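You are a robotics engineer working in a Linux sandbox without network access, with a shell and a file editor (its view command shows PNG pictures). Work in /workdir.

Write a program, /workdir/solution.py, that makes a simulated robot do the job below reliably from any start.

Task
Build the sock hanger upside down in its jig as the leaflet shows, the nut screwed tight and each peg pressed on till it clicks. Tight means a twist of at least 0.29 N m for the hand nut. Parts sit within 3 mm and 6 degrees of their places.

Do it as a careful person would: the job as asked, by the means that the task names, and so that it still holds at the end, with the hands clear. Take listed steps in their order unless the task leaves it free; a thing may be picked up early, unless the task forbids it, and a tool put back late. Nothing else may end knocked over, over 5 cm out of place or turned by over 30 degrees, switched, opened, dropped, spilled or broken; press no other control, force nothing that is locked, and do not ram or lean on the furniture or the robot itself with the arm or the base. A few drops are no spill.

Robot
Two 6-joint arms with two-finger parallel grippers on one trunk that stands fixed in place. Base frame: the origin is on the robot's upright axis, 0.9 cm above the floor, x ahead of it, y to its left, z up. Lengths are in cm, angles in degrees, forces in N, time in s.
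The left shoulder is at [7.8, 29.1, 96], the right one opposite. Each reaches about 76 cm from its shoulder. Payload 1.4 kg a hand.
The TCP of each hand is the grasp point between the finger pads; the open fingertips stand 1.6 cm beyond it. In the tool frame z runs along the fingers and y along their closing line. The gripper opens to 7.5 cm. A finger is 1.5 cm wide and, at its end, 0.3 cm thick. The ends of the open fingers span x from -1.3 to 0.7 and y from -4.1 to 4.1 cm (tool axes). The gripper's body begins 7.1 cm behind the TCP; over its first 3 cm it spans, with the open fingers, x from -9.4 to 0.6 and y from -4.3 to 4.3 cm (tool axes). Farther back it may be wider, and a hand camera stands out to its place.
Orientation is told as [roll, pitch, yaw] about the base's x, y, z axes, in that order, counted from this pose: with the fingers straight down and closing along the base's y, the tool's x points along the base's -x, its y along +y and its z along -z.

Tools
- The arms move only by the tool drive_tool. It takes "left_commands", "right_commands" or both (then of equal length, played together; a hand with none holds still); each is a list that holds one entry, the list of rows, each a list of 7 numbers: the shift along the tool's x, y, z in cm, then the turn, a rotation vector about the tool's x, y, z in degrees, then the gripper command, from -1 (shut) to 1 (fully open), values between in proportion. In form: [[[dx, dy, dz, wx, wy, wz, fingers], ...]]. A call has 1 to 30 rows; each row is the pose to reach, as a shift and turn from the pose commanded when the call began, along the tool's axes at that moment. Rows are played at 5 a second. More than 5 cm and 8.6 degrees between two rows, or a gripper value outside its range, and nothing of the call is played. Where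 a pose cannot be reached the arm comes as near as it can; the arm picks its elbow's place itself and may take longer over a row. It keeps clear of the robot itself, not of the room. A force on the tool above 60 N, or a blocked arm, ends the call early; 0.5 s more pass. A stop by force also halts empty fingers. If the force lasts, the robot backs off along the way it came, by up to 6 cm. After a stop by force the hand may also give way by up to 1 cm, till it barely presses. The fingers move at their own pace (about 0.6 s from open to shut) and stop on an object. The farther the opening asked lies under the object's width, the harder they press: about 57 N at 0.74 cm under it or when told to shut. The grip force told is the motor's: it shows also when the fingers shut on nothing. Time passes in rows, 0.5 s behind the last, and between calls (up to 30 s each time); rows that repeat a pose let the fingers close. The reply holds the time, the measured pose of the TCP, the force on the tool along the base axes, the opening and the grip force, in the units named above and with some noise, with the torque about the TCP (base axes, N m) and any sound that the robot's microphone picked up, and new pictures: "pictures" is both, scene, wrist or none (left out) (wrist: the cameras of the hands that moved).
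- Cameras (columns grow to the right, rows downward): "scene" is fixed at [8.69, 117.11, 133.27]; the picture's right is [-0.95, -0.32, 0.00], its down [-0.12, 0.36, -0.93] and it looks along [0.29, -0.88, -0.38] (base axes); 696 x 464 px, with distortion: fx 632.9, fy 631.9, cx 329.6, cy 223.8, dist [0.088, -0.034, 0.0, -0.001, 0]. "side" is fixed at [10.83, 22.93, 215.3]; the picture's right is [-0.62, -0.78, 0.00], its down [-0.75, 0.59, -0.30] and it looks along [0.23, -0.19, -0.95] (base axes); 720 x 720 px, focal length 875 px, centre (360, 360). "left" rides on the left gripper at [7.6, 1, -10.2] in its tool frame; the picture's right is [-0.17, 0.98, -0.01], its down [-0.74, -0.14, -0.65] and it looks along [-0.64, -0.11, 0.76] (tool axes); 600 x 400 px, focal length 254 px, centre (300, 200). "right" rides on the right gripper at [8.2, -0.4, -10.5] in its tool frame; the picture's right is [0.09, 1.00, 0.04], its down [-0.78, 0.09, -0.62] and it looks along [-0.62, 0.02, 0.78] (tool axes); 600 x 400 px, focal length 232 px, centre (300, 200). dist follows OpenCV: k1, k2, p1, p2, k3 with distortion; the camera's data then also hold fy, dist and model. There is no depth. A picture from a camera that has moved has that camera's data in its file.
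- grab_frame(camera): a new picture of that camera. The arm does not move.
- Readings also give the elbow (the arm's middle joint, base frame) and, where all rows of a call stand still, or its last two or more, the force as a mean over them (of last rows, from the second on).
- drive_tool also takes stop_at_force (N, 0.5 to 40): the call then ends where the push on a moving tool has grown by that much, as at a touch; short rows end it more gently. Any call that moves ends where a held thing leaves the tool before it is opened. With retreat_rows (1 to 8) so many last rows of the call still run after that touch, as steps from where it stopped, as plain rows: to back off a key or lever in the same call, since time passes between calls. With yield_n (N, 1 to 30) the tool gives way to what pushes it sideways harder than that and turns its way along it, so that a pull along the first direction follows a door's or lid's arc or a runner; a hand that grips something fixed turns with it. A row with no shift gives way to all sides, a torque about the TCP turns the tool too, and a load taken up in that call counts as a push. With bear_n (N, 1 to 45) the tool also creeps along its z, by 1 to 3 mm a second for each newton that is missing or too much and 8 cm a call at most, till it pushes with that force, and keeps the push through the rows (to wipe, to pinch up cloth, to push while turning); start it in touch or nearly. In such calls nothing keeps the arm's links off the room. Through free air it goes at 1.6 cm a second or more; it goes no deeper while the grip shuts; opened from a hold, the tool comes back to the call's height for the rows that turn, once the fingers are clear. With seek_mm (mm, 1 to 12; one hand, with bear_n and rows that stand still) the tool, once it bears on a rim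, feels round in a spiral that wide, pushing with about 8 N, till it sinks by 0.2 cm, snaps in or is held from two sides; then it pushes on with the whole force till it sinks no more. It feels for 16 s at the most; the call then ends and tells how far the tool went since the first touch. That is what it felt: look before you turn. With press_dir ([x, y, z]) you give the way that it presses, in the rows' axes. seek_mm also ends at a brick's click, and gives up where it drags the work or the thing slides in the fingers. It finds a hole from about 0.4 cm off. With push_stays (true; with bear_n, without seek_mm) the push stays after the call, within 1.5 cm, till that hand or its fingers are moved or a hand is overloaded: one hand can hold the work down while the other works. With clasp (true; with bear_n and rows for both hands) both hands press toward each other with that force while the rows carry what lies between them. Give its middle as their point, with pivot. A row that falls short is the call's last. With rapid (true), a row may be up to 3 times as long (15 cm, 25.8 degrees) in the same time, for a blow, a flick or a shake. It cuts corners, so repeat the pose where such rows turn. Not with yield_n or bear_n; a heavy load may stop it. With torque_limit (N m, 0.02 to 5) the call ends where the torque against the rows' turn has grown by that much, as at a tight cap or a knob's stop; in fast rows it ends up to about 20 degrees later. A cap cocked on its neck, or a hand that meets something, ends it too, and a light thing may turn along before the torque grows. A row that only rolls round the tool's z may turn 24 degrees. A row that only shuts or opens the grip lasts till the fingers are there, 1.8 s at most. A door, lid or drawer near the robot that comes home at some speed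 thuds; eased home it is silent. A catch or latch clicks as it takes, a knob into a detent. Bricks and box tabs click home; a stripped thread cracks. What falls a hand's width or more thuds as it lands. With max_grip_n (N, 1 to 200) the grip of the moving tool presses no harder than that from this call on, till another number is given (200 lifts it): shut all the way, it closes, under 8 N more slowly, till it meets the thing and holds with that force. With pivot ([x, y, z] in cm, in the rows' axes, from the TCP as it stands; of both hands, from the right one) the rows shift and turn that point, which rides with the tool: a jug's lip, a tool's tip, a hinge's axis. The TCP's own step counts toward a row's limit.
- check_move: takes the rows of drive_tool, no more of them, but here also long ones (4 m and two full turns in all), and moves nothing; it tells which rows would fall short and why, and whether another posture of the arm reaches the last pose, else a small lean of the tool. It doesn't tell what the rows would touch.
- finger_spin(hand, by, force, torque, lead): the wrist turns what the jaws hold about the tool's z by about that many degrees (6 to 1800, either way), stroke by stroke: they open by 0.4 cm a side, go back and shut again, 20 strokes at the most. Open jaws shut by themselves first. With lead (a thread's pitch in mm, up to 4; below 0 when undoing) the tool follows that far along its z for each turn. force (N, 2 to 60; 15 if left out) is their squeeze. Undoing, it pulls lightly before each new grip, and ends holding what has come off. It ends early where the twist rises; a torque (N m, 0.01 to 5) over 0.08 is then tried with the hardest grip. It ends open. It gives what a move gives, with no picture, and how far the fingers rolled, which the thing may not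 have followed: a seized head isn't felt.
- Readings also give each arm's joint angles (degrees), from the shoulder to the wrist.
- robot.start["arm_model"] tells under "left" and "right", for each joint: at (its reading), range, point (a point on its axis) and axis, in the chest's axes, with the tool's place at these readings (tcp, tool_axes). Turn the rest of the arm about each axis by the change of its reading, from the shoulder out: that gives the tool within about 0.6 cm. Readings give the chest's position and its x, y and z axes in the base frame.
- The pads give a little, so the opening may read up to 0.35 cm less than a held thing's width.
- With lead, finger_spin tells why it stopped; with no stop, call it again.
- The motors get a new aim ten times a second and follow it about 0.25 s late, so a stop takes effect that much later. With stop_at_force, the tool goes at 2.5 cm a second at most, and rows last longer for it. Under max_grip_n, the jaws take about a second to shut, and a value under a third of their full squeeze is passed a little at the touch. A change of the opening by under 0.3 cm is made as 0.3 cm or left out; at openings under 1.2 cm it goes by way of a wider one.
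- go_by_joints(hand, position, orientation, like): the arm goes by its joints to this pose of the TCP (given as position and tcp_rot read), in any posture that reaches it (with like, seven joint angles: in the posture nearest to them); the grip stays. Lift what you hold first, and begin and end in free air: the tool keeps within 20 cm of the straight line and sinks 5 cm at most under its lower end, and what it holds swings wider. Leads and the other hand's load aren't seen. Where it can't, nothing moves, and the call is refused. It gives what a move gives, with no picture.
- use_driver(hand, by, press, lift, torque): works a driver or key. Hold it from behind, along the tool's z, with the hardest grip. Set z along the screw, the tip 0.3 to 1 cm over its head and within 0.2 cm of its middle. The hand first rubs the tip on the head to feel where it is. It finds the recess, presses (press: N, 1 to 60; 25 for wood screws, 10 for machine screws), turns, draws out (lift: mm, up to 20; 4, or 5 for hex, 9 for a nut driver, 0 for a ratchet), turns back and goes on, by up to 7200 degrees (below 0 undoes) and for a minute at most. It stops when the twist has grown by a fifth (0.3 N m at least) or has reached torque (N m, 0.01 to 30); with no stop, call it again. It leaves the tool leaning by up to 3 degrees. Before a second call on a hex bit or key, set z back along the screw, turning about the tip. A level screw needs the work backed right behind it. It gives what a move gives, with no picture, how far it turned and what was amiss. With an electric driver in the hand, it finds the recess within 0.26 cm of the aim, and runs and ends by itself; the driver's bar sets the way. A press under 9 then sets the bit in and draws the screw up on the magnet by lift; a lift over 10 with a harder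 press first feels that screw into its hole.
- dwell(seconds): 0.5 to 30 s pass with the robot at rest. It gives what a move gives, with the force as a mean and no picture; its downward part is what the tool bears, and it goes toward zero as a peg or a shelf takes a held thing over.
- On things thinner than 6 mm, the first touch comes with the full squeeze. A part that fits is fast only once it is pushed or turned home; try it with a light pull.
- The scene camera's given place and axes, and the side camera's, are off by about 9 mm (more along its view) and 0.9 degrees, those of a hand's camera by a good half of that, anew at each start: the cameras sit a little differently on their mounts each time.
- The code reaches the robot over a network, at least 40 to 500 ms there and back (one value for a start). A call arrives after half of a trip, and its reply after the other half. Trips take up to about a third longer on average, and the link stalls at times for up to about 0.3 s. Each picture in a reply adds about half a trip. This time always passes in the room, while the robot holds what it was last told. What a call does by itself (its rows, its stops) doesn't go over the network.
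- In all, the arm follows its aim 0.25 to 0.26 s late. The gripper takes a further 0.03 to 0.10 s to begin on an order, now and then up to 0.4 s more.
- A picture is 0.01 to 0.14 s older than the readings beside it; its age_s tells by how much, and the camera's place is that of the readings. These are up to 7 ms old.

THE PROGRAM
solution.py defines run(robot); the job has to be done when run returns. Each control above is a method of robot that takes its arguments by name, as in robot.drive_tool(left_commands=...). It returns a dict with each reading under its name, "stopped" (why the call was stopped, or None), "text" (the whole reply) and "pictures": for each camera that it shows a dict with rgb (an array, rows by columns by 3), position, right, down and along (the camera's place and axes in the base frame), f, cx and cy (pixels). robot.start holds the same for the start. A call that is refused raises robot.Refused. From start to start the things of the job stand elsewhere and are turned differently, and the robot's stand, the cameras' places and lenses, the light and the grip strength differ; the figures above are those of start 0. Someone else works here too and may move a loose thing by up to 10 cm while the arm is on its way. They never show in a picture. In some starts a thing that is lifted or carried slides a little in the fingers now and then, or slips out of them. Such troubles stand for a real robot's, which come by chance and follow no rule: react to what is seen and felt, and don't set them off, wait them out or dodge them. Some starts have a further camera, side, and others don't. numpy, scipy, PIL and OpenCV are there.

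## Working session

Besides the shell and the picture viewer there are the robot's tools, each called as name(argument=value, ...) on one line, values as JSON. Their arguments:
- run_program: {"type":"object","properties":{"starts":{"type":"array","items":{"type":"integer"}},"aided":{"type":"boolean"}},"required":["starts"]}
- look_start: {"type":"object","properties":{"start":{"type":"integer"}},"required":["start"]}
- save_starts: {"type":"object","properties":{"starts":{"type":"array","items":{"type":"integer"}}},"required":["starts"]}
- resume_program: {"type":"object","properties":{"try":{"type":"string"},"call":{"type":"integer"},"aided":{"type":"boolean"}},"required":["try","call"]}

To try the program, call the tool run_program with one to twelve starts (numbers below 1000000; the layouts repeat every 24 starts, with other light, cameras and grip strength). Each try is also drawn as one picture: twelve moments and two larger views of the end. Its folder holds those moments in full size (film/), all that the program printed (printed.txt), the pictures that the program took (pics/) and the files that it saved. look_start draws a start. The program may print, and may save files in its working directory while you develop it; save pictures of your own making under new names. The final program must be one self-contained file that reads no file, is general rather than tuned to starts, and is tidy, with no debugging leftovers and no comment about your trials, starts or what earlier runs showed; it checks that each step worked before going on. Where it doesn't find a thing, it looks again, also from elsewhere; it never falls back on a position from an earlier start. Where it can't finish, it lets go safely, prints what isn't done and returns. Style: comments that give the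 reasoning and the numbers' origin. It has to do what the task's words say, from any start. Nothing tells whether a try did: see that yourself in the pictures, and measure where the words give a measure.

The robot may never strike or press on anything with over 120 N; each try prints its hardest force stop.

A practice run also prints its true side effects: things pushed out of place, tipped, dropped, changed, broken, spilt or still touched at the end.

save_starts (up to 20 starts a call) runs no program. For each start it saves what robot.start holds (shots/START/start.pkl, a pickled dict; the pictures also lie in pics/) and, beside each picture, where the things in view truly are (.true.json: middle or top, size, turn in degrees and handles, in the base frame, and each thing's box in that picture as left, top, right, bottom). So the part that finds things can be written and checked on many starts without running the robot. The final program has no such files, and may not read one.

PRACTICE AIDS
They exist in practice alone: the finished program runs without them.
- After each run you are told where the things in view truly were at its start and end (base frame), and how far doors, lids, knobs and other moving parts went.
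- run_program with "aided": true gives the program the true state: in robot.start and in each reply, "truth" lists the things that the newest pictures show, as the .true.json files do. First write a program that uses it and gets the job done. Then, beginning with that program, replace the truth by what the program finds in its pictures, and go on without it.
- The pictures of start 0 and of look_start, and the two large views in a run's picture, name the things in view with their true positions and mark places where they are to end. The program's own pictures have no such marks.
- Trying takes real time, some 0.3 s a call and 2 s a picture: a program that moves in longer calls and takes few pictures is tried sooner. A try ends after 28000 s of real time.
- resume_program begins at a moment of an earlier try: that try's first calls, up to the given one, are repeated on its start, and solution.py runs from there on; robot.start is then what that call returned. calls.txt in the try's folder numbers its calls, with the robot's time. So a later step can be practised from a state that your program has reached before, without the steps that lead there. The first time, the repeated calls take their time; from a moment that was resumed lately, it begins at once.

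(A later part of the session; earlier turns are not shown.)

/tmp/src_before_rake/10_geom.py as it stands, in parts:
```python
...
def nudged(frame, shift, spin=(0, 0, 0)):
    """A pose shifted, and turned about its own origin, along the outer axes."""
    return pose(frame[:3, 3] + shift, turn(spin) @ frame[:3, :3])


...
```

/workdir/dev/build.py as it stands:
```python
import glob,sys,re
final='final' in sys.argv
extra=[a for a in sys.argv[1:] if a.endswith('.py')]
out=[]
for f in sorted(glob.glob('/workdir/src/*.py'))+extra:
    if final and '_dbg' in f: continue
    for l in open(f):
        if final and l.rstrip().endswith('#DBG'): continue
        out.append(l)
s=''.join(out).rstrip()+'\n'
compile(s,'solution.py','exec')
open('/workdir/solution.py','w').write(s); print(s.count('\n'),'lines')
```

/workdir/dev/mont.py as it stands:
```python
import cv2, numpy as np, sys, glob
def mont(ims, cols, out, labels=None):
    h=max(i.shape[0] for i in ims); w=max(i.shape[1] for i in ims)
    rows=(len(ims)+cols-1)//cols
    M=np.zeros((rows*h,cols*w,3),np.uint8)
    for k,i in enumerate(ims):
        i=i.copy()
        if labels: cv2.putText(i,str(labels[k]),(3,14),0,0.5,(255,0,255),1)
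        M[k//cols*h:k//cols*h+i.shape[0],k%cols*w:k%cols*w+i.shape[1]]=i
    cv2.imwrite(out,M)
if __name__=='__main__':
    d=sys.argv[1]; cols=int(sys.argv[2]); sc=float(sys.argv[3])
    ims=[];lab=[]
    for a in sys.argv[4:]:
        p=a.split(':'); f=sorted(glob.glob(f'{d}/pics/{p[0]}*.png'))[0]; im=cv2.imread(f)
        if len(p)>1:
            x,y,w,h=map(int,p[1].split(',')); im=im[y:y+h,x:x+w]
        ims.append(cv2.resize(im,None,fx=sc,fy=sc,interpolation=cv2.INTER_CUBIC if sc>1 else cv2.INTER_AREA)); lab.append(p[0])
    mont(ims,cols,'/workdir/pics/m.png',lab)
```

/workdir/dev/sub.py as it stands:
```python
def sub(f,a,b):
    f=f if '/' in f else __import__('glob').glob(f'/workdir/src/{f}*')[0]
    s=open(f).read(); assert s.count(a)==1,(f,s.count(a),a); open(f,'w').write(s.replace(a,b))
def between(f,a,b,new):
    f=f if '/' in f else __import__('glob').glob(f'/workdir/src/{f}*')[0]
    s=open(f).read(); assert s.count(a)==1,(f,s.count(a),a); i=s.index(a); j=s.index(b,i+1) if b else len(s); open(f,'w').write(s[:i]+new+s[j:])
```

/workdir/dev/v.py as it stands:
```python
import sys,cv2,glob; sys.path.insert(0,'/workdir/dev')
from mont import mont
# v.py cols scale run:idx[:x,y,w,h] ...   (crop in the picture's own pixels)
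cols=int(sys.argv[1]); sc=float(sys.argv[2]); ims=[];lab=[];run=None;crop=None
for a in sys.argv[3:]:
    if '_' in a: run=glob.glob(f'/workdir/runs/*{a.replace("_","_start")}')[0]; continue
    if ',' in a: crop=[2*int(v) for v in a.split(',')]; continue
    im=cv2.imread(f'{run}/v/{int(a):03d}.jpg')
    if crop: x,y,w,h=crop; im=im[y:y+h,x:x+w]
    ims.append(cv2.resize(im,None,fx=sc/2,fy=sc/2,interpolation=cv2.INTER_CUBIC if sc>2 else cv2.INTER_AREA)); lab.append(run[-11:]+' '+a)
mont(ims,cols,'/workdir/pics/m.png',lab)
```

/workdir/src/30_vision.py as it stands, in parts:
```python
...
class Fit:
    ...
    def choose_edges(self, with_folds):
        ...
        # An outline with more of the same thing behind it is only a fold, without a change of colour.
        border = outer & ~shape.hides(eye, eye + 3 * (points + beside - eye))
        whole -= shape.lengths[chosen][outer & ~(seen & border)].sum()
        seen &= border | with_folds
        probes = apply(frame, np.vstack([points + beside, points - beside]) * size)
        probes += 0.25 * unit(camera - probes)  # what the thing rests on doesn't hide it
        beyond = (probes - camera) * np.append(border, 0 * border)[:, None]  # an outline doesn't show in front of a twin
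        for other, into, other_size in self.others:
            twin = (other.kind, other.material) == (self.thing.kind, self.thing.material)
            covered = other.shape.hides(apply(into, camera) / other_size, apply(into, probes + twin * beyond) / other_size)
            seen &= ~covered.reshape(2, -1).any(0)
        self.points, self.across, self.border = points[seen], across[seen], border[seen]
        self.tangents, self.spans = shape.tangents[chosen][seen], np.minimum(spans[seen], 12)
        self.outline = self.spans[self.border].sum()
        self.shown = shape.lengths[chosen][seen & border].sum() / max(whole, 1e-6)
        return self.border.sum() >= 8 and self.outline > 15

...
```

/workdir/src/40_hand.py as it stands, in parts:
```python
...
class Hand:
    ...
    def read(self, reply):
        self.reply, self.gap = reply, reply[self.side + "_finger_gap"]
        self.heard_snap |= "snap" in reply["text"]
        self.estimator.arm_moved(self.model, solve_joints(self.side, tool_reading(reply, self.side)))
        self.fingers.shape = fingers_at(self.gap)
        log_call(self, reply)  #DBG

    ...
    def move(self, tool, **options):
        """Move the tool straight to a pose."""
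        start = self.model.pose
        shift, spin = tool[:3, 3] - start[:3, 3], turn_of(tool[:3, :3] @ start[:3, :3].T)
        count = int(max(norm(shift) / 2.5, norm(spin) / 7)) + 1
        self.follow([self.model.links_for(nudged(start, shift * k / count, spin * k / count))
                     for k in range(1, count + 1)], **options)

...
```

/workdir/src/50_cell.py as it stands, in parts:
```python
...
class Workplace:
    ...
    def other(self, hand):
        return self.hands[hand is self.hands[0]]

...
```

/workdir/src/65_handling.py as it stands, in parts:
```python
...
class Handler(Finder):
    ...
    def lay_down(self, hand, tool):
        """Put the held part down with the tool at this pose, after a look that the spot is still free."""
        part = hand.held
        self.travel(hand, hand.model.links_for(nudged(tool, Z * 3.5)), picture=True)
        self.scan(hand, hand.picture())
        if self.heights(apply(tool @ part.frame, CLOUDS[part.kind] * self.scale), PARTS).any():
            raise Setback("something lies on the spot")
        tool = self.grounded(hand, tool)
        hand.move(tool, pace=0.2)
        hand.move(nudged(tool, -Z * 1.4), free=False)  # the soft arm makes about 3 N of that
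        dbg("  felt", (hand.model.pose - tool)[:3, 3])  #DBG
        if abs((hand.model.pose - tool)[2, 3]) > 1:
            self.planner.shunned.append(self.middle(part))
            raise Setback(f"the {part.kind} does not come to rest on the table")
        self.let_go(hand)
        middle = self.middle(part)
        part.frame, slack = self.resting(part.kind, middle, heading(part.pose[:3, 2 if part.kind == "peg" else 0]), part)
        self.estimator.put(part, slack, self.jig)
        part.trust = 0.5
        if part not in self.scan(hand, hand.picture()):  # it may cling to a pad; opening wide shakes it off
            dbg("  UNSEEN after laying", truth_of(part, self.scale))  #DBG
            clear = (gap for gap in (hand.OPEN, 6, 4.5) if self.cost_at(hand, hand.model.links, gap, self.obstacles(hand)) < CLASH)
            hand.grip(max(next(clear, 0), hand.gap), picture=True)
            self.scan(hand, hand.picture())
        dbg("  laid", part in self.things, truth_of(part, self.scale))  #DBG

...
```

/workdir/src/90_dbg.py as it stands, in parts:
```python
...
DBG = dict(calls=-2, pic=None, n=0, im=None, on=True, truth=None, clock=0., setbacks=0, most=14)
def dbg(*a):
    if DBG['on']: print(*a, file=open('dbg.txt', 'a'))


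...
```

```bash
cd /workdir; python dev/brief.py 047 39 | cut -c1-140; grep -E "standing|felt" runs/047_start39/dbg.txt | cut -c1-150 | head -20; cat dev/brief.py
```

```text
      prove blue standing peg [ 53.31 -16.38  76.66] merit 0.64 sup 0.93 shown 0.99 out 66 sur 1.1
      v1 standing peg blue sup 0.92 out 66 shown 0.99 sur 0.4 [ 0.   -0.03  0.   -0.34 -0.07 -1.15  0.  ]
      v2 standing peg blue sup 0.86 out 131 shown 1.00 sur 1.3 [ 0.04 -0.05 -0.07 -0.14 -0.29 -3.12  0.  ]
PICK standing peg blue right (0, 1.5, 0, 24) (210, 0) [ 53.34 -16.43  73.99] cost 0.6 seat
      v3 standing peg blue sup 0.80 out 163 shown 1.00 sur 1.1 [ 0.04 -0.06  0.01  0.07 -0.05 -1.37 -0.  ]
      v4 standing peg blue sup 0.74 out 182 shown 1.00 sur 1.0 [ 0.01 -0.08 -0.04  0.04  0.65 -0.77 -0.  ]
      v5 standing peg blue sup 0.63 out 98 shown 0.38 sur 0.8 [-0.04 -0.03  0.07 -0.55  1.45 -0.29  0.  ]
      v5 standing peg blue sup 0.35 out 156 shown 0.56 sur 1.0 [ 0.08 -0.03  0.09 -0.04  0.9   0.69 -0.  ]
      v5 standing peg blue sup 0.55 out 104 shown 0.40 sur 1.1 [-0.09 -0.02  0.06 -0.16  3.42 -0.31  0.  ]
      v5 standing peg blue sup 0.70 out 109 shown 0.42 sur 1.5 [-0.4  -0.02  0.07 -0.54  3.04 -0.32  0.  ]
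      v5 standing peg blue sup 0.73 out 131 shown 0.49 sur 1.3 [-0.64 -0.02  0.22 -0.95  3.5  -0.34  0.  ]
      v5 standing peg blue sup 0.70 out 109 shown 0.42 sur 1.5 [-0.4  -0.02  0.07 -0.54  3.04 -0.32  0.  ]
  felt [ 0.55 -0.8   0.05]
"""brief.py RUN START : one line per leg"""
import sys,re,glob
f=glob.glob(f'/workdir/runs/*{sys.argv[1]}_start{sys.argv[2]}/dbg.txt')[0]
t=0;cur=None;out=[];v=0
def flush():
    global cur
    if cur: out.append('%4d v%-4d %s |%s'%(cur[0],cur[3],cur[1],''.join(cur[2])))
    cur=None
for l in open(f):
    m=re.match(r'   \. t(\d+)',l)
    if m: t=int(m.group(1))
    if m and cur:
        for w,c in (('thud',' THUD'),('left the tool',' LEFT'),('crack',' CRACK')):
            if w in l: cur[2].append(c)
    m=re.match(r'      v(\d+)',l)
    if m: v=int(m.group(1))
    s=re.sub(r'\s+',' ',l).strip()
    if l.startswith('PICK'):
        flush(); m=re.match(r'PICK \w+ (\w+) (\w)\w+ \((\S+), \S+ (\S+), (\S+)\) \((\S+), (\S+)\) \[ ?(\S+) (\S+) .*cost (\S+) (\w+)',s)
        g=m.groups(); cur=[t,'%s %s x%.1f y%s t%s s%s/%s (%.0f,%.0f) c%s %s'%(g[0],g[1],float(g[2]),*g[3:7],float(g[7]),float(g[8]),g[9],g[10]),[],v]
    elif l.startswith(('TIGHTEN','RAKE','PUSH','RIGHT','PRESS','CHECK')): flush(); cur=[t,s[:70],[],v]
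    elif l.startswith(('STOCK','CLEAR')): flush(); out.append('%4d '%t+s[:60 if l[0]=='C' else 12])
    elif l.startswith('SETBACK'):
        if cur: cur[2].append(' !'+s[8:70]); flush()
        else: out.append('%4d v%d !'%(t,v)+s[8:70])
    elif cur:
        w=s.split(' ')[0]
        c={'hover':'h','land':'l','sink':'s','lower':'w','stroke':'o','CONFIRM':'C','TIGHT':'T','pull':'U','pressed':'p','firm':'f','unpressed':'-'}.get(w)
        if c: cur[2].append(c)
        if w=='press' and s.endswith('True'): cur[2].append('(%s)'%s.split()[1])
        if w=='laid': cur[2].append(s.split()[1][0])
flush(); print('\n'.join(out))Traceback (most recent call last):
  File "/workdir/dev/brief.py", line 20, in <module>
    g=m.groups(); cur=[t,'%s %s x%.1f y%s t%s s%s/%s (%.0f,%.0f) c%s %s'%(g[0],g[1],float(g[2]),*g[3:7],float(g[7]),float(g[8]),g[9],g[10]),[],v]
      ^^^^^^^^
AttributeError: 'NoneType' object has no attribute 'groups'
```

```bash
cd /workdir; sed -i "s/m=re.match(r'PICK \\\\w+ (/m=re.match(r'PICK (?:standing )?\\\\w+ (/" dev/brief.py; python dev/brief.py 047 39 | cut -c1-140; grep -B4 -A6 "felt" runs/047_start39/dbg.txt | grep -v "^      " | cut -c1-190; grep -A40 "PICK standing" runs/047_start39/dbg.txt | grep -E "TRUE" | cut -c1-150; python dev/v.py 4 2 047_39 220,90,150,170 3 4 5 6
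```

```text
1643 v2    blue r x0.0 y0 t24 s210/0 (53,-16) c0.6 seat |hls(35)C
1694 v13   blue r x2.9 y180 t44 s0/0 (58,-17) c1.9 seat |hlspC
1743 v24   PRESS right (0, 1.5, 0, 12) 96 -121 |(35)
1772 v26   red r x2.9 y180 t-38 s0/0 (9,-53) c12.0 relay |T
1806 v31   red r x2.9 y0 t-24 s0/0 (24,-39) c1.7 seat |hlspC
1855 v42   PRESS right (0, 1.5, 0, 12) 103 -121 |(28)
   . t1801.8 r move<lay_down [ 24.28 -41.06  75.87] lag [-0.4  1.1 -0.7 -1.7 -1.3 -1. ] F [-2.1, 0.4, 5.3] gap 1.33  
   . t1803.1 r move<lay_down [ 24.54 -41.9   75.84] lag [-0.3  2.  -0.5 -2.9  4.1  1. ] F [-2.5, 0.2, 16.5] gap 1.33  
  felt [ 0.55 -0.8   0.05]
   . t1804.0 r relax<let_go<lay_down [ 24.53 -41.95  75.98] lag [-0.2 -0.  -0.  -0.4  0.5 -0.1] F [-0.7, 0.0, 0.5] gap 1.33  
   . t1805.3 r grip<let_go<lay_down [ 24.81 -41.92  76.01] lag [-0.2  0.   0.1  0.1  0.7 -0.2] F [1.8, -1.2, -0.3] gap 2.61  
   . t1806.8 r move<let_go [ 24.2 -42.   79.4] lag [-0.  -1.3 -0.3  1.4  0.2 -0. ] F [0.3, -0.1, -6.1] gap 2.64  
  hover [0.26 0.11 1.55] TRUE-est [-0.1  -0.38  0.08] tilt 7/1 yaw -88.0/93 foot [83.9, 89.3]
```

View /workdir/pics/m.png

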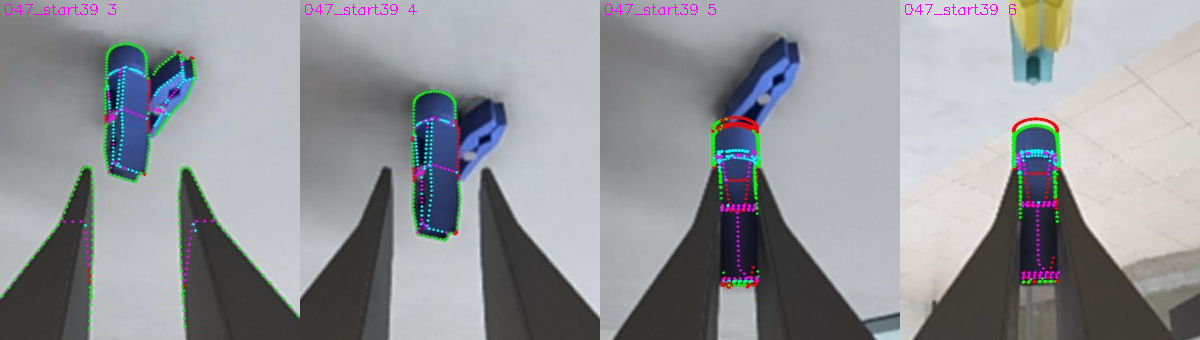

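```bash
cd /workdir; cat > /tmp/e5.py <<'EOF'
exec(open('/workdir/dev/sub.py').read())
sub('65','''        hand.move(tool, pace=0.2)
        hand.move(nudged(tool, -Z * 1.4), free=False)  # the soft arm makes about 3 N of that
        dbg("  felt", (hand.model.pose - tool)[:3, 3])  #DBG
''','''        for depth in (0.5, 1.3):  # feel for the table: the soft arm presses with some newtons
            hand.move(nudged(tool, -Z * depth), pace=0.2, free=False)
            dbg("  felt", (hand.model.pose - tool)[:3, 3], hand.reply[hand.side + "_force"])  #DBG
            if (hand.model.pose - tool)[2, 3] > -0.25:
                break
''')
sub('30','''            twin = (other.kind, other.material) == (self.thing.kind, self.thing.material)
''','''            twin = other.shape is shape and other.material == self.thing.material
''')
EOF
python /tmp/e5.py; python dev/build.py
```

```text
2821 lines
```

run_program(starts=[30,39,53,54,55,56,57,58], aided=true)

```text
start 30: the program ran to its end; ended at 1851 s after 999 calls; force stops 0; side effects: none; picture: runs/048_start30/film.png
truly, at the start (base frame, cm): hanger arm middle [37.3, 17.2, 75.4], turned -97.0 degrees; hanger arm middle [47.2, 28.8, 75.4], turned -115.0 degrees; hanger arm middle [52.1, 17.9, 75.4], turned 179.0 degrees; hanger arm middle [61.0, 35.2, 75.4], turned -2.0 degrees; clamp disc middle [69.5, 13.8, 74.8], turned -146.0 degrees; swivel peg middle [64.6, -14.7, 75.1], turned 49.0 degrees; swivel peg middle [46.3, -19.3, 75.9], turned -97.0 degrees; swivel peg middle [59.9, -21.0, 75.1], turned 71.0 degrees; swivel peg middle [32.1, -11.8, 75.1], turned -157.0 degrees; swivel peg middle [51.4, -40.4, 75.1], turned -51.0 degrees; swivel peg middle [35.5, -12.4, 75.1], turned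 -121.0 degrees; swivel peg middle [41.9, -3.5, 76.0], turned 49.0 degrees; swivel peg middle [55.3, -39.1, 75.1], turned -42.0 degrees; hand nut middle [41.6, 3.7, 76.6], turned 50.0 degrees; swivel peg middle [69.0, -7.8, 75.1], turned -52.0 degrees; pin board middle [43.1, -25.9, 75.2], turned -79.0 degrees
truly, at the end (base frame, cm): hanger arm middle [57.7, 4.8, 82.9], turned 42.0 degrees; hanger arm middle [44.5, -6.6, 82.9], turned -138.0 degrees; hanger arm middle [45.4, 5.7, 82.9], turned 131.0 degrees; hanger arm middle [56.7, -7.6, 82.9], turned -49.0 degrees; clamp disc middle [51.0, -0.9, 83.3], turned 68.0 degrees; swivel peg middle [57.1, 4.3, 85.6], turned -174.0 degrees; swivel peg middle [41.5, 10.0, 85.6], turned 161.0 degrees; swivel peg middle [45.0, -6.1, 85.6], turned -128.0 degrees; swivel peg middle [61.9, 8.7, 85.6], turned 131.0 degrees; swivel peg middle [45.9, 5.1, 85.6], turned -167.0 degrees; swivel peg middle [60.5, -11.9, 85.6], turned -160.0 degrees; swivel peg middle [56.2, -7.0, 85.6], turned -93.0 degrees; swivel peg middle [40.2, -10.5, 85.6], turned 177.0 degrees; hand nut middle [51.1, -0.9, 85.0], turned 35.0 degrees; swivel peg middle [51.1, -0.9, 88.0], turned -92.0 degrees; pin board middle [43.1, -25.9, 75.2], turned -79.0 degrees
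The sock hanger is built: the nut is tight and every peg is home.

start 39: the program ran to its end; ended at 2149 s after 1387 calls; force stops 0; side effects: none; picture: runs/048_start39/film.png
truly, at the start (base frame, cm): hanger arm middle [54.1, -7.7, 75.2], turned -135.0 degrees; hanger arm middle [53.9, -16.8, 75.2], turned 54.0 degrees; hanger arm middle [63.8, -22.5, 75.2], turned 89.0 degrees; hanger arm middle [71.2, -3.8, 75.2], turned 132.0 degrees; clamp disc middle [62.3, -44.7, 74.6], turned 83.0 degrees; swivel peg middle [32.1, -46.8, 74.9], turned -96.0 degrees; swivel peg middle [57.6, -50.4, 74.9], turned 110.0 degrees; swivel peg middle [40.8, -53.2, 74.9], turned 58.0 degrees; swivel peg middle [10.4, -55.6, 74.9], turned -140.0 degrees; swivel peg middle [29.9, -41.1, 75.4], turned -132.0 degrees; swivel peg middle [40.5, -60.8, 74.9], turned -78.0 degrees; swivel peg middle [26.1, -33.6, 74.9], turned 106.0 degrees; swivel peg middle [39.9, -21.8, 75.4], turned -168.0 degrees; hand nut middle [9.7, -62.5, 75.4], turned 135.0 degrees; swivel peg middle [9.4, -50.4, 74.9], turned 60.0 degrees; hanger hub middle [45.7, -36.4, 79.9], turned -132.0 degrees
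truly, at the end (base frame, cm): hanger arm middle [46.3, -44.8, 82.6], turned -85.0 degrees; hanger arm middle [54.2, -35.6, 82.6], turned 6.0 degrees; hanger arm middle [45.2, -27.8, 82.6], turned 93.0 degrees; hanger arm middle [37.1, -36.6, 82.6], turned -179.0 degrees; clamp disc middle [45.7, -36.3, 83.0], turned 65.0 degrees; swivel peg middle [46.2, -44.1, 85.3], turned 156.0 degrees; swivel peg middle [44.8, -22.0, 85.3], turned -170.0 degrees; swivel peg middle [37.8, -36.6, 85.3], turned -104.0 degrees; swivel peg middle [46.8, -50.6, 85.3], turned 148.0 degrees; swivel peg middle [45.2, -28.5, 85.3], turned 110.0 degrees; swivel peg middle [31.4, -36.7, 85.3], turned -104.0 degrees; swivel peg middle [53.4, -35.7, 85.3], turned 175.0 degrees; swivel peg middle [59.9, -35.0, 85.3], turned 124.0 degrees; hand nut middle [45.6, -36.3, 84.7], turned 32.0 degrees; swivel peg middle [45.7, -36.3, 87.6], turned 170.0 degrees; pin board middle [22.4, -55.3, 74.9], turned -114.0 degrees
The sock hanger is built: the nut is tight and every peg is home.

start 53: the program ran to its end; ended at 1260 s after 749 calls; force stops 0; side effects: none; picture: runs/048_start53/film.png
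truly, at the start (base frame, cm): hanger arm middle [21.6, 17.2, 74.8], turned -89.0 degrees; hanger arm middle [32.6, 8.6, 74.8], turned 7.0 degrees; hanger arm middle [39.1, 17.3, 74.8], turned -62.0 degrees; hanger arm middle [32.3, 27.8, 74.8], turned -90.0 degrees; clamp disc middle [55.8, -14.6, 74.1], turned -15.0 degrees; swivel peg middle [27.5, -40.8, 74.9], turned 171.0 degrees; swivel peg middle [56.8, -20.9, 74.5], turned 29.0 degrees; swivel peg middle [42.1, -36.6, 75.4], turned -56.0 degrees; swivel peg middle [53.3, -33.4, 74.5], turned -70.0 degrees; swivel peg middle [25.8, -14.6, 75.4], turned 179.0 degrees; swivel peg middle [26.5, -8.9, 75.5], turned -97.0 degrees; swivel peg middle [31.7, -50.6, 74.5], turned -101.0 degrees; swivel peg middle [47.2, -33.6, 74.9], turned 11.0 degrees; hand nut middle [26.3, -0.3, 76.0], turned 60.0 degrees; swivel peg middle [42.8, -40.8, 75.4], turned -24.0 degrees; hanger hub middle [38.9, -7.7, 79.9], turned -91.0 degrees
truly, at the end (base frame, cm): hanger arm middle [32.2, -14.1, 82.8], turned -136.0 degrees; hanger arm middle [32.4, -1.0, 82.8], turned 134.0 degrees; hanger arm middle [45.6, -1.2, 82.8], turned 45.0 degrees; hanger arm middle [45.4, -14.3, 82.8], turned -45.0 degrees; clamp disc middle [38.9, -7.7, 83.3], turned 11.0 degrees; swivel peg middle [33.0, -1.6, 85.8], turned -134.0 degrees; swivel peg middle [28.1, 3.4, 85.8], turned -104.0 degrees; swivel peg middle [32.8, -13.5, 85.8], turned -77.0 degrees; swivel peg middle [50.0, 3.1, 85.8], turned -179.0 degrees; swivel peg middle [45.0, -1.8, 85.7], turned 122.0 degrees; swivel peg middle [49.9, -18.6, 85.8], turned -91.0 degrees; swivel peg middle [44.9, -13.7, 85.7], turned -152.0 degrees; swivel peg middle [27.8, -18.4, 85.8], turned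 89.0 degrees; hand nut middle [38.9, -7.7, 85.1], turned 115.0 degrees; swivel peg middle [39.0, -7.7, 88.3], turned 179.0 degrees; pin board middle [37.2, -36.2, 74.5], turned -92.0 degrees
The sock hanger is built: the nut is tight and every peg is home.

start 54: the program crashed; ended at 2549 s after 1234 calls; force stops 0; side effects: none; picture: runs/048_start54/film.png
truly, at the start (base frame, cm): hanger arm middle [37.3, 17.2, 75.4], turned -97.0 degrees; hanger arm middle [47.2, 28.8, 75.4], turned -115.0 degrees; hanger arm middle [52.1, 17.9, 75.4], turned 179.0 degrees; hanger arm middle [61.0, 35.2, 75.4], turned -2.0 degrees; clamp disc middle [69.5, 13.8, 74.8], turned -146.0 degrees; swivel peg middle [64.5, -14.8, 75.1], turned 49.0 degrees; swivel peg middle [46.3, -19.3, 75.9], turned -97.0 degrees; swivel peg middle [59.9, -21.1, 75.1], turned 71.0 degrees; swivel peg middle [32.1, -11.8, 75.1], turned -157.0 degrees; swivel peg middle [51.5, -40.5, 75.1], turned -51.0 degrees; swivel peg middle [35.4, -12.2, 75.1], turned -120.0 degrees; swivel peg middle [41.9, -3.5, 76.0], turned 49.0 degrees; swivel peg middle [55.3, -39.1, 75.1], turned -43.0 degrees; hand nut middle [41.6, 3.7, 76.6], turned 50.0 degrees; swivel peg middle [69.0, -7.7, 75.1], turned -52.0 degrees; pin board middle [43.1, -25.9, 75.2], turned -79.0 degrees
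truly, at the end (base frame, cm): hanger arm middle [44.5, -8.4, 83.7], turned -137.0 degrees; hanger arm middle [57.9, 2.5, 83.7], turned 36.0 degrees; hanger arm middle [45.6, 4.1, 83.7], turned 129.0 degrees; hanger arm middle [56.3, -9.4, 83.7], turned -52.0 degrees; clamp disc middle [51.0, -2.7, 84.2], turned -42.0 degrees; swivel peg middle [45.1, -7.9, 86.4], turned 160.0 degrees; swivel peg middle [42.0, 8.6, 86.4], turned 161.0 degrees; swivel peg middle [57.3, 2.1, 86.4], turned 128.0 degrees; swivel peg middle [62.6, 5.9, 86.4], turned 129.0 degrees; swivel peg middle [46.1, 3.5, 86.4], turned -169.0 degrees; swivel peg middle [59.9, -14.0, 86.4], turned -101.0 degrees; swivel peg middle [55.9, -8.8, 86.4], turned -67.0 degrees; swivel peg middle [40.6, -13.0, 86.8], turned -145.0 degrees; hand nut middle [51.0, -2.6, 85.9], turned 29.0 degrees; swivel peg middle [42.0, -38.8, 75.1], turned 30.0 degrees; hanger hub middle [51.0, -2.6, 81.0], turned -96.0 degrees
Traceback (most recent call last):
  File "solution.py", line 2716, in run
    job.build()
    ~~~~~~~~~^^
  File "solution.py", line 2698, in build
    self.persist(self.fill, material)
    ~~~~~~~~~~~~^^^^^^^^^^^^^^^^^^^^^
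  File "solution.py", line 2687, in persist
    if step(*arguments):
       ~~~~^^^^^^^^^^^^
  File "solution.py", line 2661, in fill
    self.advance(material, [seat for seat in seats if seat.part is None])
    ~~~~~~~~~~~~^^^^^^^^^^^^^^^^^^^^^^^^^^^^^^^^^^^^^^^^^^^^^^^^^^^^^^^^^
  File "solution.py", line 2634, in advance
    if not any(self.rake(part, seats) for part in parts):
           ~~~^^^^^^^^^^^^^^^^^^^^^^^^^^^^^^^^^^^^^^^^^^
  File "solution.py", line 2634, in <genexpr>
    if not any(self.rake(part, seats) for part in parts):
               ~~~~~~~~~^^^^^^^^^^^^^
  File "solution.py", line 2578, in rake
    while part and self.strokes_left and (stroke := self.planner.stroke_for(part)):
                                                    ~~~~~~~~~~~~~~~~~~~~~~~^^^^^^
  File "solution.py", line 2014, in stroke_for
    floor = Floor(place, part, self.free_table(()))
  File "solution.py", line 1898, in __init__
    self.rim = ground[tuple(np.int32(self.grid[..., axis] + 120.5) for axis in (0, 1))]
               ~~~~~~^^^^^^^^^^^^^^^^^^^^^^^^^^^^^^^^^^^^^^^^^^^^^^^^^^^^^^^^^^^^^^^^^^
IndexError: index 240 is out of bounds for axis 0 with size 240

start 55: the program ran to its end; ended at 1875 s after 1133 calls; force stops 0; side effects: none; picture: runs/048_start55/film.png
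truly, at the start (base frame, cm): hanger arm middle [41.3, 17.7, 75.8], turned 7.0 degrees; hanger arm middle [56.3, 32.5, 75.8], turned -56.0 degrees; hanger arm middle [49.1, 36.4, 75.8], turned -81.0 degrees; hanger arm middle [41.7, 35.2, 75.8], turned 65.0 degrees; clamp disc middle [73.5, 11.3, 75.2], turned 11.0 degrees; swivel peg middle [59.3, -31.5, 75.5], turned 28.0 degrees; swivel peg middle [37.6, -13.2, 75.5], turned 173.0 degrees; swivel peg middle [33.1, -28.5, 75.5], turned 137.0 degrees; swivel peg middle [50.2, -10.0, 76.5], turned -88.0 degrees; swivel peg middle [71.7, -4.1, 75.5], turned 16.0 degrees; swivel peg middle [54.3, -16.6, 75.5], turned 67.0 degrees; swivel peg middle [55.4, -11.2, 76.5], turned -153.0 degrees; swivel peg middle [54.0, -38.8, 75.5], turned 125.0 degrees; hand nut middle [67.6, -15.7, 76.1], turned 68.0 degrees; swivel peg middle [33.3, -17.4, 75.5], turned 171.0 degrees; pin board middle [45.8, -26.7, 75.6], turned -93.0 degrees
truly, at the end (base frame, cm): hanger arm middle [44.6, -6.0, 83.6], turned -138.0 degrees; hanger arm middle [57.3, -6.8, 83.6], turned -49.0 degrees; hanger arm middle [45.5, 6.7, 83.6], turned 132.0 degrees; hanger arm middle [58.3, 5.8, 83.6], turned 40.0 degrees; clamp disc middle [51.4, 0.0, 84.1], turned -10.0 degrees; swivel peg middle [45.2, -5.4, 86.4], turned -124.0 degrees; swivel peg middle [41.4, 11.2, 86.5], turned 73.0 degrees; swivel peg middle [57.7, 5.3, 86.5], turned -173.0 degrees; swivel peg middle [61.2, -11.4, 86.5], turned -161.0 degrees; swivel peg middle [46.0, 6.1, 86.4], turned 85.0 degrees; swivel peg middle [40.2, -10.0, 86.5], turned -137.0 degrees; swivel peg middle [56.8, -6.2, 86.4], turned -71.0 degrees; swivel peg middle [62.9, 9.7, 86.4], turned 157.0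 degrees; hand nut middle [51.4, 0.0, 85.9], turned 0.0 degrees; swivel peg middle [51.3, 0.0, 88.9], turned 87.0 degrees
The sock hanger is built: the nut is tight and every peg is home.

start 56: the program ran to its end; ended at 1894 s after 1054 calls; force stops 0; side effects: none; picture: runs/048_start56/film.png
truly, at the start (base frame, cm): hanger arm middle [48.8, 25.8, 74.3], turned 29.0 degrees; hanger arm middle [63.5, 20.7, 74.3], turned 46.0 degrees; hanger arm middle [53.8, 6.4, 74.3], turned 139.0 degrees; hanger arm middle [74.5, -7.5, 74.3], turned -137.0 degrees; clamp disc middle [39.8, -4.0, 73.7], turned -155.0 degrees; swivel peg middle [55.4, -17.8, 74.9], turned 165.0 degrees; swivel peg middle [42.4, -25.9, 74.5], turned 169.0 degrees; swivel peg middle [60.5, -30.9, 74.0], turned -30.0 degrees; swivel peg middle [46.7, -45.5, 74.8], turned -24.0 degrees; swivel peg middle [69.3, -37.4, 74.0], turned 39.0 degrees; swivel peg middle [45.4, -51.8, 74.0], turned -136.0 degrees; swivel peg middle [51.5, -26.2, 74.0], turned -52.0 degrees; swivel peg middle [56.0, -40.2, 74.0], turned 154.0 degrees; hand nut middle [30.9, -34.2, 74.5], turned -25.0 degrees; swivel peg middle [35.4, -14.6, 74.0], turned -37.0 degrees; pin board middle [42.6, -36.5, 74.1], turned -117.0 degrees
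truly, at the end (base frame, cm): hanger arm middle [61.4, -6.1, 81.7], turned 29.0 degrees; hanger arm middle [58.4, -17.7, 81.7], turned -59.0 degrees; hanger arm middle [49.6, -3.0, 81.7], turned 121.0 degrees; hanger arm middle [46.7, -14.8, 81.7], turned -148.0 degrees; clamp disc middle [54.0, -10.4, 82.2], turned -29.0 degrees; swivel peg middle [60.8, -6.5, 84.4], turned 179.0 degrees; swivel peg middle [41.9, -17.8, 84.4], turned 31.0 degrees; swivel peg middle [50.0, -3.7, 84.4], turned 122.0 degrees; swivel peg middle [46.7, 1.9, 84.4], turned -164.0 degrees; swivel peg middle [47.4, -14.4, 84.4], turned 120.0 degrees; swivel peg middle [66.4, -3.3, 84.4], turned 151.0 degrees; swivel peg middle [58.1, -17.0, 84.4], turned 89.0 degrees; swivel peg middle [61.4, -22.6, 84.4], turned -105.0 degrees; hand nut middle [54.0, -10.4, 83.8], turned 120.0 degrees; swivel peg middle [54.0, -10.3, 86.7], turned 169.0 degrees; pin board middle [42.6, -36.4, 74.1], turned -117.0 degrees
The sock hanger is built: the nut is tight and every peg is home.

start 57: the program crashed; ended at 2413 s after 1308 calls; force stops 0; side effects: hanger yellow is still touched; picture: runs/048_start57/film.png
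truly, at the start (base frame, cm): hanger arm middle [32.9, 45.0, 74.5], turned -73.0 degrees; hanger arm middle [29.9, 28.4, 74.5], turned -96.0 degrees; hanger arm middle [43.0, 38.5, 74.5], turned -73.0 degrees; hanger arm middle [49.2, 32.7, 74.5], turned -74.0 degrees; clamp disc middle [62.0, 47.6, 73.9], turned 17.0 degrees; swivel peg middle [64.8, -23.0, 74.2], turned 147.0 degrees; swivel peg middle [62.9, 17.4, 74.2], turned 114.0 degrees; swivel peg middle [65.3, -5.1, 74.2], turned -64.0 degrees; swivel peg middle [30.8, 12.7, 74.2], turned -103.0 degrees; swivel peg middle [45.0, -16.0, 75.0], turned -78.0 degrees; swivel peg middle [35.3, 0.1, 74.2], turned -91.0 degrees; swivel peg middle [49.1, -31.2, 74.2], turned 88.0 degrees; swivel peg middle [63.7, -12.8, 74.2], turned 86.0 degrees; hand nut middle [50.5, 4.2, 75.6], turned -116.0 degrees; swivel peg middle [49.0, -10.8, 75.0], turned -126.0 degrees; hanger hub middle [48.9, 11.8, 79.2], turned -79.0 degrees
truly, at the end (base frame, cm): hanger arm middle [42.0, 16.9, 81.9], turned 143.0 degrees; hanger arm middle [49.5, -2.1, 74.8], turned -148.0 degrees; hanger arm middle [55.9, 6.9, 81.9], turned -35.0 degrees; hanger arm middle [53.7, 19.0, 81.9], turned 57.0 degrees; clamp disc middle [49.0, 11.8, 82.4], turned -67.0 degrees; swivel peg middle [42.6, 16.4, 84.6], turned 172.0 degrees; swivel peg middle [40.9, 55.5, 74.2], turned -61.0 degrees; swivel peg middle [42.2, 7.7, 87.0], turned 159.0 degrees; swivel peg middle [30.8, 12.7, 74.2], turned -103.0 degrees; swivel peg middle [55.4, 7.3, 84.6], turned -139.0 degrees; swivel peg middle [35.3, 0.1, 74.2], turned -91.0 degrees; swivel peg middle [53.3, 18.4, 84.6], turned -152.0 degrees; swivel peg middle [63.7, -12.8, 74.2], turned 86.0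 degrees; hand nut middle [48.9, 11.8, 84.1], turned 85.0 degrees; swivel peg middle [49.0, -10.8, 75.0], turned -126.0 degrees; hanger hub middle [48.9, 11.8, 79.2], turned -80.0 degrees
Traceback (most recent call last):
  File "solution.py", line 2687, in persist
    if step(*arguments):
       ~~~~^^^^^^^^^^^^
  File "solution.py", line 2661, in fill
    self.advance(material, [seat for seat in seats if seat.part is None])
    ~~~~~~~~~~~~^^^^^^^^^^^^^^^^^^^^^^^^^^^^^^^^^^^^^^^^^^^^^^^^^^^^^^^^^
  File "solution.py", line 2632, in advance
    self.carry(leg)
    ~~~~~~~~~~^^^^^
  File "solution.py", line 2568, in carry
    self.mount(leg)
    ~~~~~~~~~~^^^^^
  File "solution.py", line 2553, in mount
    seat.fast = self.plug(leg)
                ~~~~~~~~~^^^^^
  File "solution.py", line 2455, in plug
    for level, top in self.landings(leg, 0.14):
                      ~~~~~~~~~~~~~^^^^^^^^^^^
  File "solution.py", line 2295, in landings
    raise Setback(f"the {part.kind} did not find its pin")
<run_path>.Setback: the peg did not find its pin

During handling of the above exception, another exception occurred:

Traceback (most recent call last):
  File "solution.py", line 2716, in run
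    job.build()
    ~~~~~~~~~^^
  File "solution.py", line 2698, in build
    self.persist(self.fill, material)
    ~~~~~~~~~~~~^^^^^^^^^^^^^^^^^^^^^
  File "solution.py", line 2691, in persist
    dbg("SETBACK", setback); DBG["setbacks"] += 1; assert DBG["setbacks"] < DBG["most"]  #DBG
                                                          ^^^^^^^^^^^^^^^^^^^^^^^^^^^^^
AssertionError

start 58: the program ran to its end; ended at 1587 s after 968 calls; force stops 0; side effects: none; picture: runs/048_start58/film.png
truly, at the start (base frame, cm): hanger arm middle [44.3, 32.3, 75.6], turned 70.0 degrees; hanger arm middle [51.9, 39.2, 75.6], turned -46.0 degrees; hanger arm middle [33.4, 34.8, 75.6], turned 90.0 degrees; hanger arm middle [41.8, 21.1, 75.6], turned 173.0 degrees; clamp disc middle [65.4, 28.6, 75.0], turned -70.0 degrees; swivel peg middle [59.9, 5.2, 76.2], turned -99.0 degrees; swivel peg middle [64.4, -30.3, 75.3], turned -77.0 degrees; swivel peg middle [42.9, -12.8, 75.3], turned -144.0 degrees; swivel peg middle [38.3, -10.7, 75.3], turned -18.0 degrees; swivel peg middle [53.8, -17.9, 76.1], turned 177.0 degrees; swivel peg middle [62.7, -15.2, 75.3], turned -24.0 degrees; swivel peg middle [44.4, 1.7, 76.2], turned -45.0 degrees; swivel peg middle [59.7, -9.9, 75.3], turned 78.0 degrees; hand nut middle [46.9, -34.8, 75.8], turned -169.0 degrees; swivel peg middle [45.6, -22.0, 76.1], turned 106.0 degrees; hanger hub middle [51.5, 5.6, 80.3], turned -88.0 degrees
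truly, at the end (base frame, cm): hanger arm middle [57.8, -0.3, 83.0], turned -43.0 degrees; hanger arm middle [57.5, 11.8, 83.0], turned 46.0 degrees; hanger arm middle [45.3, 11.5, 83.0], turned 136.0 degrees; hanger arm middle [45.5, -0.6, 83.0], turned -134.0 degrees; clamp disc middle [51.5, 5.6, 83.5], turned 43.0 degrees; swivel peg middle [57.2, 0.2, 85.8], turned 167.0 degrees; swivel peg middle [41.5, -4.7, 85.8], turned -118.0 degrees; swivel peg middle [46.0, -0.1, 85.7], turned -75.0 degrees; swivel peg middle [61.4, 16.0, 85.8], turned 137.0 degrees; swivel peg middle [45.8, 11.0, 85.8], turned 169.0 degrees; swivel peg middle [62.0, -4.2, 85.8], turned 108.0 degrees; swivel peg middle [56.9, 11.3, 85.8], turned 136.0 degrees; swivel peg middle [41.1, 15.5, 85.8], turned -147.0 degrees; hand nut middle [51.5, 5.6, 85.2], turned -15.0 degrees; swivel peg middle [51.5, 5.6, 88.1], turned -178.0 degrees
The sock hanger is built: the nut is tight and every peg is home.
```

```bash
cd /workdir && ls runs | tail -10 && python dev/brief.py 048 54 | head -80
```

```text
046_start52
047_start39
048_start30
048_start39
048_start53
048_start54
048_start55
048_start56
048_start57
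048_start58
  80 STOCK 0.968 
  80 CLEAR? dark [41.47 3.21 74.99] 0.4 0.8
  80 v197  dark r x0.0 y0 t34 s15/0 (41,3) c8.4 relay |T
 110 CLEAR? yellow [39.95 -6.09 75.89] 2.0 2.0
 110 v202  yellow r x2.7 y90 t-20 s0/0 (40,-6) c12.7 relay |T
 148 CLEAR? yellow [ 62.32 -17.68 75.04] 5.1 2.4
 148 CLEAR? blue [ 36.33 -10.59 75.05] 9.7 3.9
 148 v207  blue r x2.7 y90 t44 s0/0 (36,-11) c15.6 relay |T
 179 CLEAR? red [67.17 -6.66 74.99] None None
 179 v212  RAKE? red [68.75 -8.69 74.19] [('l', -1.9, array([ 1.3, -7.2]), 2), (' |
 179 v212  teal r x-2.4 y180 t34 s0/0 (37,17) c14.4 relay |T
 225 v217  RAKE? red [68.75 -8.68 74.18] [('l', -1.5, array([ 0.9, -5.3]), 2), (' |
 225 v217  teal r x3.6 y0 t-24 s0/0 (56,-28) c3.3 relay |
 248 v220  RAKE? red [68.72 -8.7 74.17] [('r', -7.1, array([ 1.8, -10.3]), None)] |
 289 v231  RAKE? red [ 71.11 -12.67 74.17] [('r', -9.1, array([-4.3, -7.4]), None |T
 336 CLEAR? red [ 65.23 -15.82 75.02] 12.3 8.8
 336 v241  red r x2.9 y0 t44 s30/0 (65,-16) c19.7 relay |T
 372 v246  teal l x-2.4 y0 t-24 s0/0 (47,28) c11.4 relay |T
 417 v253  teal r x-2.4 y0 t44 s0/0 (44,24) c2.4 seat |hllC
 480 v264  teal l x-2.4 y0 t44 s0/0 (61,34) c1.4 seat |hllC
 533 v274  teal l x-2.4 y180 t24 s0/0 (52,17) c1.8 seat |hlllC
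 584 v285  teal r x-2.4 y180 t24 s0/0 (56,-28) c1.3 seat |hlwC
 636 v295  orange l x0.0 y0 t44 s330/0 (69,13) c3.1 seat |hlswC
 688 v308  dark r x0.0 y0 t34 s15/0 (64,-32) c1.4 seat |hlC
 731 v317  TIGHTEN right (0, 0.4, 0, 42) 96 -37 |ooooooooooooooooooT
1212 v336  yellow r x2.9 y0 t44 s0/0 (59,-24) c10.4 relay |T
1242 v341  yellow l x2.9 y0 t-12 s0/0 (42,19) c1.3 seat | !the peg is not where it was
1261 v342  yellow l x2.9 y0 t-24 s0/0 (38,24) c1.6 seat |hlspC
1308 v353  PRESS left (0, 1.5, 0, 34) -2 -51 | !the fingers do not get around the peg
1325 v355  PRESS left (0, 1.5, 0, 34) -2 -51 |(32)
1354 v357  yellow r x2.9 y180 t44 s0/0 (46,-45) c2.5 seat |hlspC
1419 v368  PRESS right (0, 1.5, 0, 24) 54 -2 |(40)
1466 v370  yellow r x3.7 y0 t0 s0/0 (49,-39) c5.2 seat |hls(22)C
1518 v380  yellow r x0.8 y0 t48 s20/0 (62,-18) c14.8 relay |T
1549 v385  yellow l x2.9 y0 t-12 s0/0 (42,19) c1.4 seat |hlspC
1609 v396  PRESS right (0, 1.5, 0, 12) 138 -79 |(20)
1642 v398  blue l x2.9 y0 t-12 s0/0 (34,-11) c1.5 seat |hlUhlspC
1719 v413  PRESS left (0, 1.5, 0, 42) -2 -44 |(35)
1750 v415  blue r x2.9 y180 t44 s0/0 (58,-47) c2.1 seat |hls-Uhls(28)C
1845 v431  blue r x3.7 y180 t44 s0/0 (46,-17) c2.2 seat |hls(28)C
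1905 v442  blue r x2.9 y0 t12 s0/0 (53,-38) c8.8 relay |T
1939 v447  blue r x2.9 y0 t-24 s0/0 (52,-46) c1.2 seat |hls-Uhls-Uhls-UUhhlUhhlhlU !the peg did not find its pin
2118 v480 !the right arm stopped: stopped in row 2 (right hand): the held
2266 v501 !no blue peg is in sight and in reach
2505 v540 !no blue peg is in sight and in reach
```

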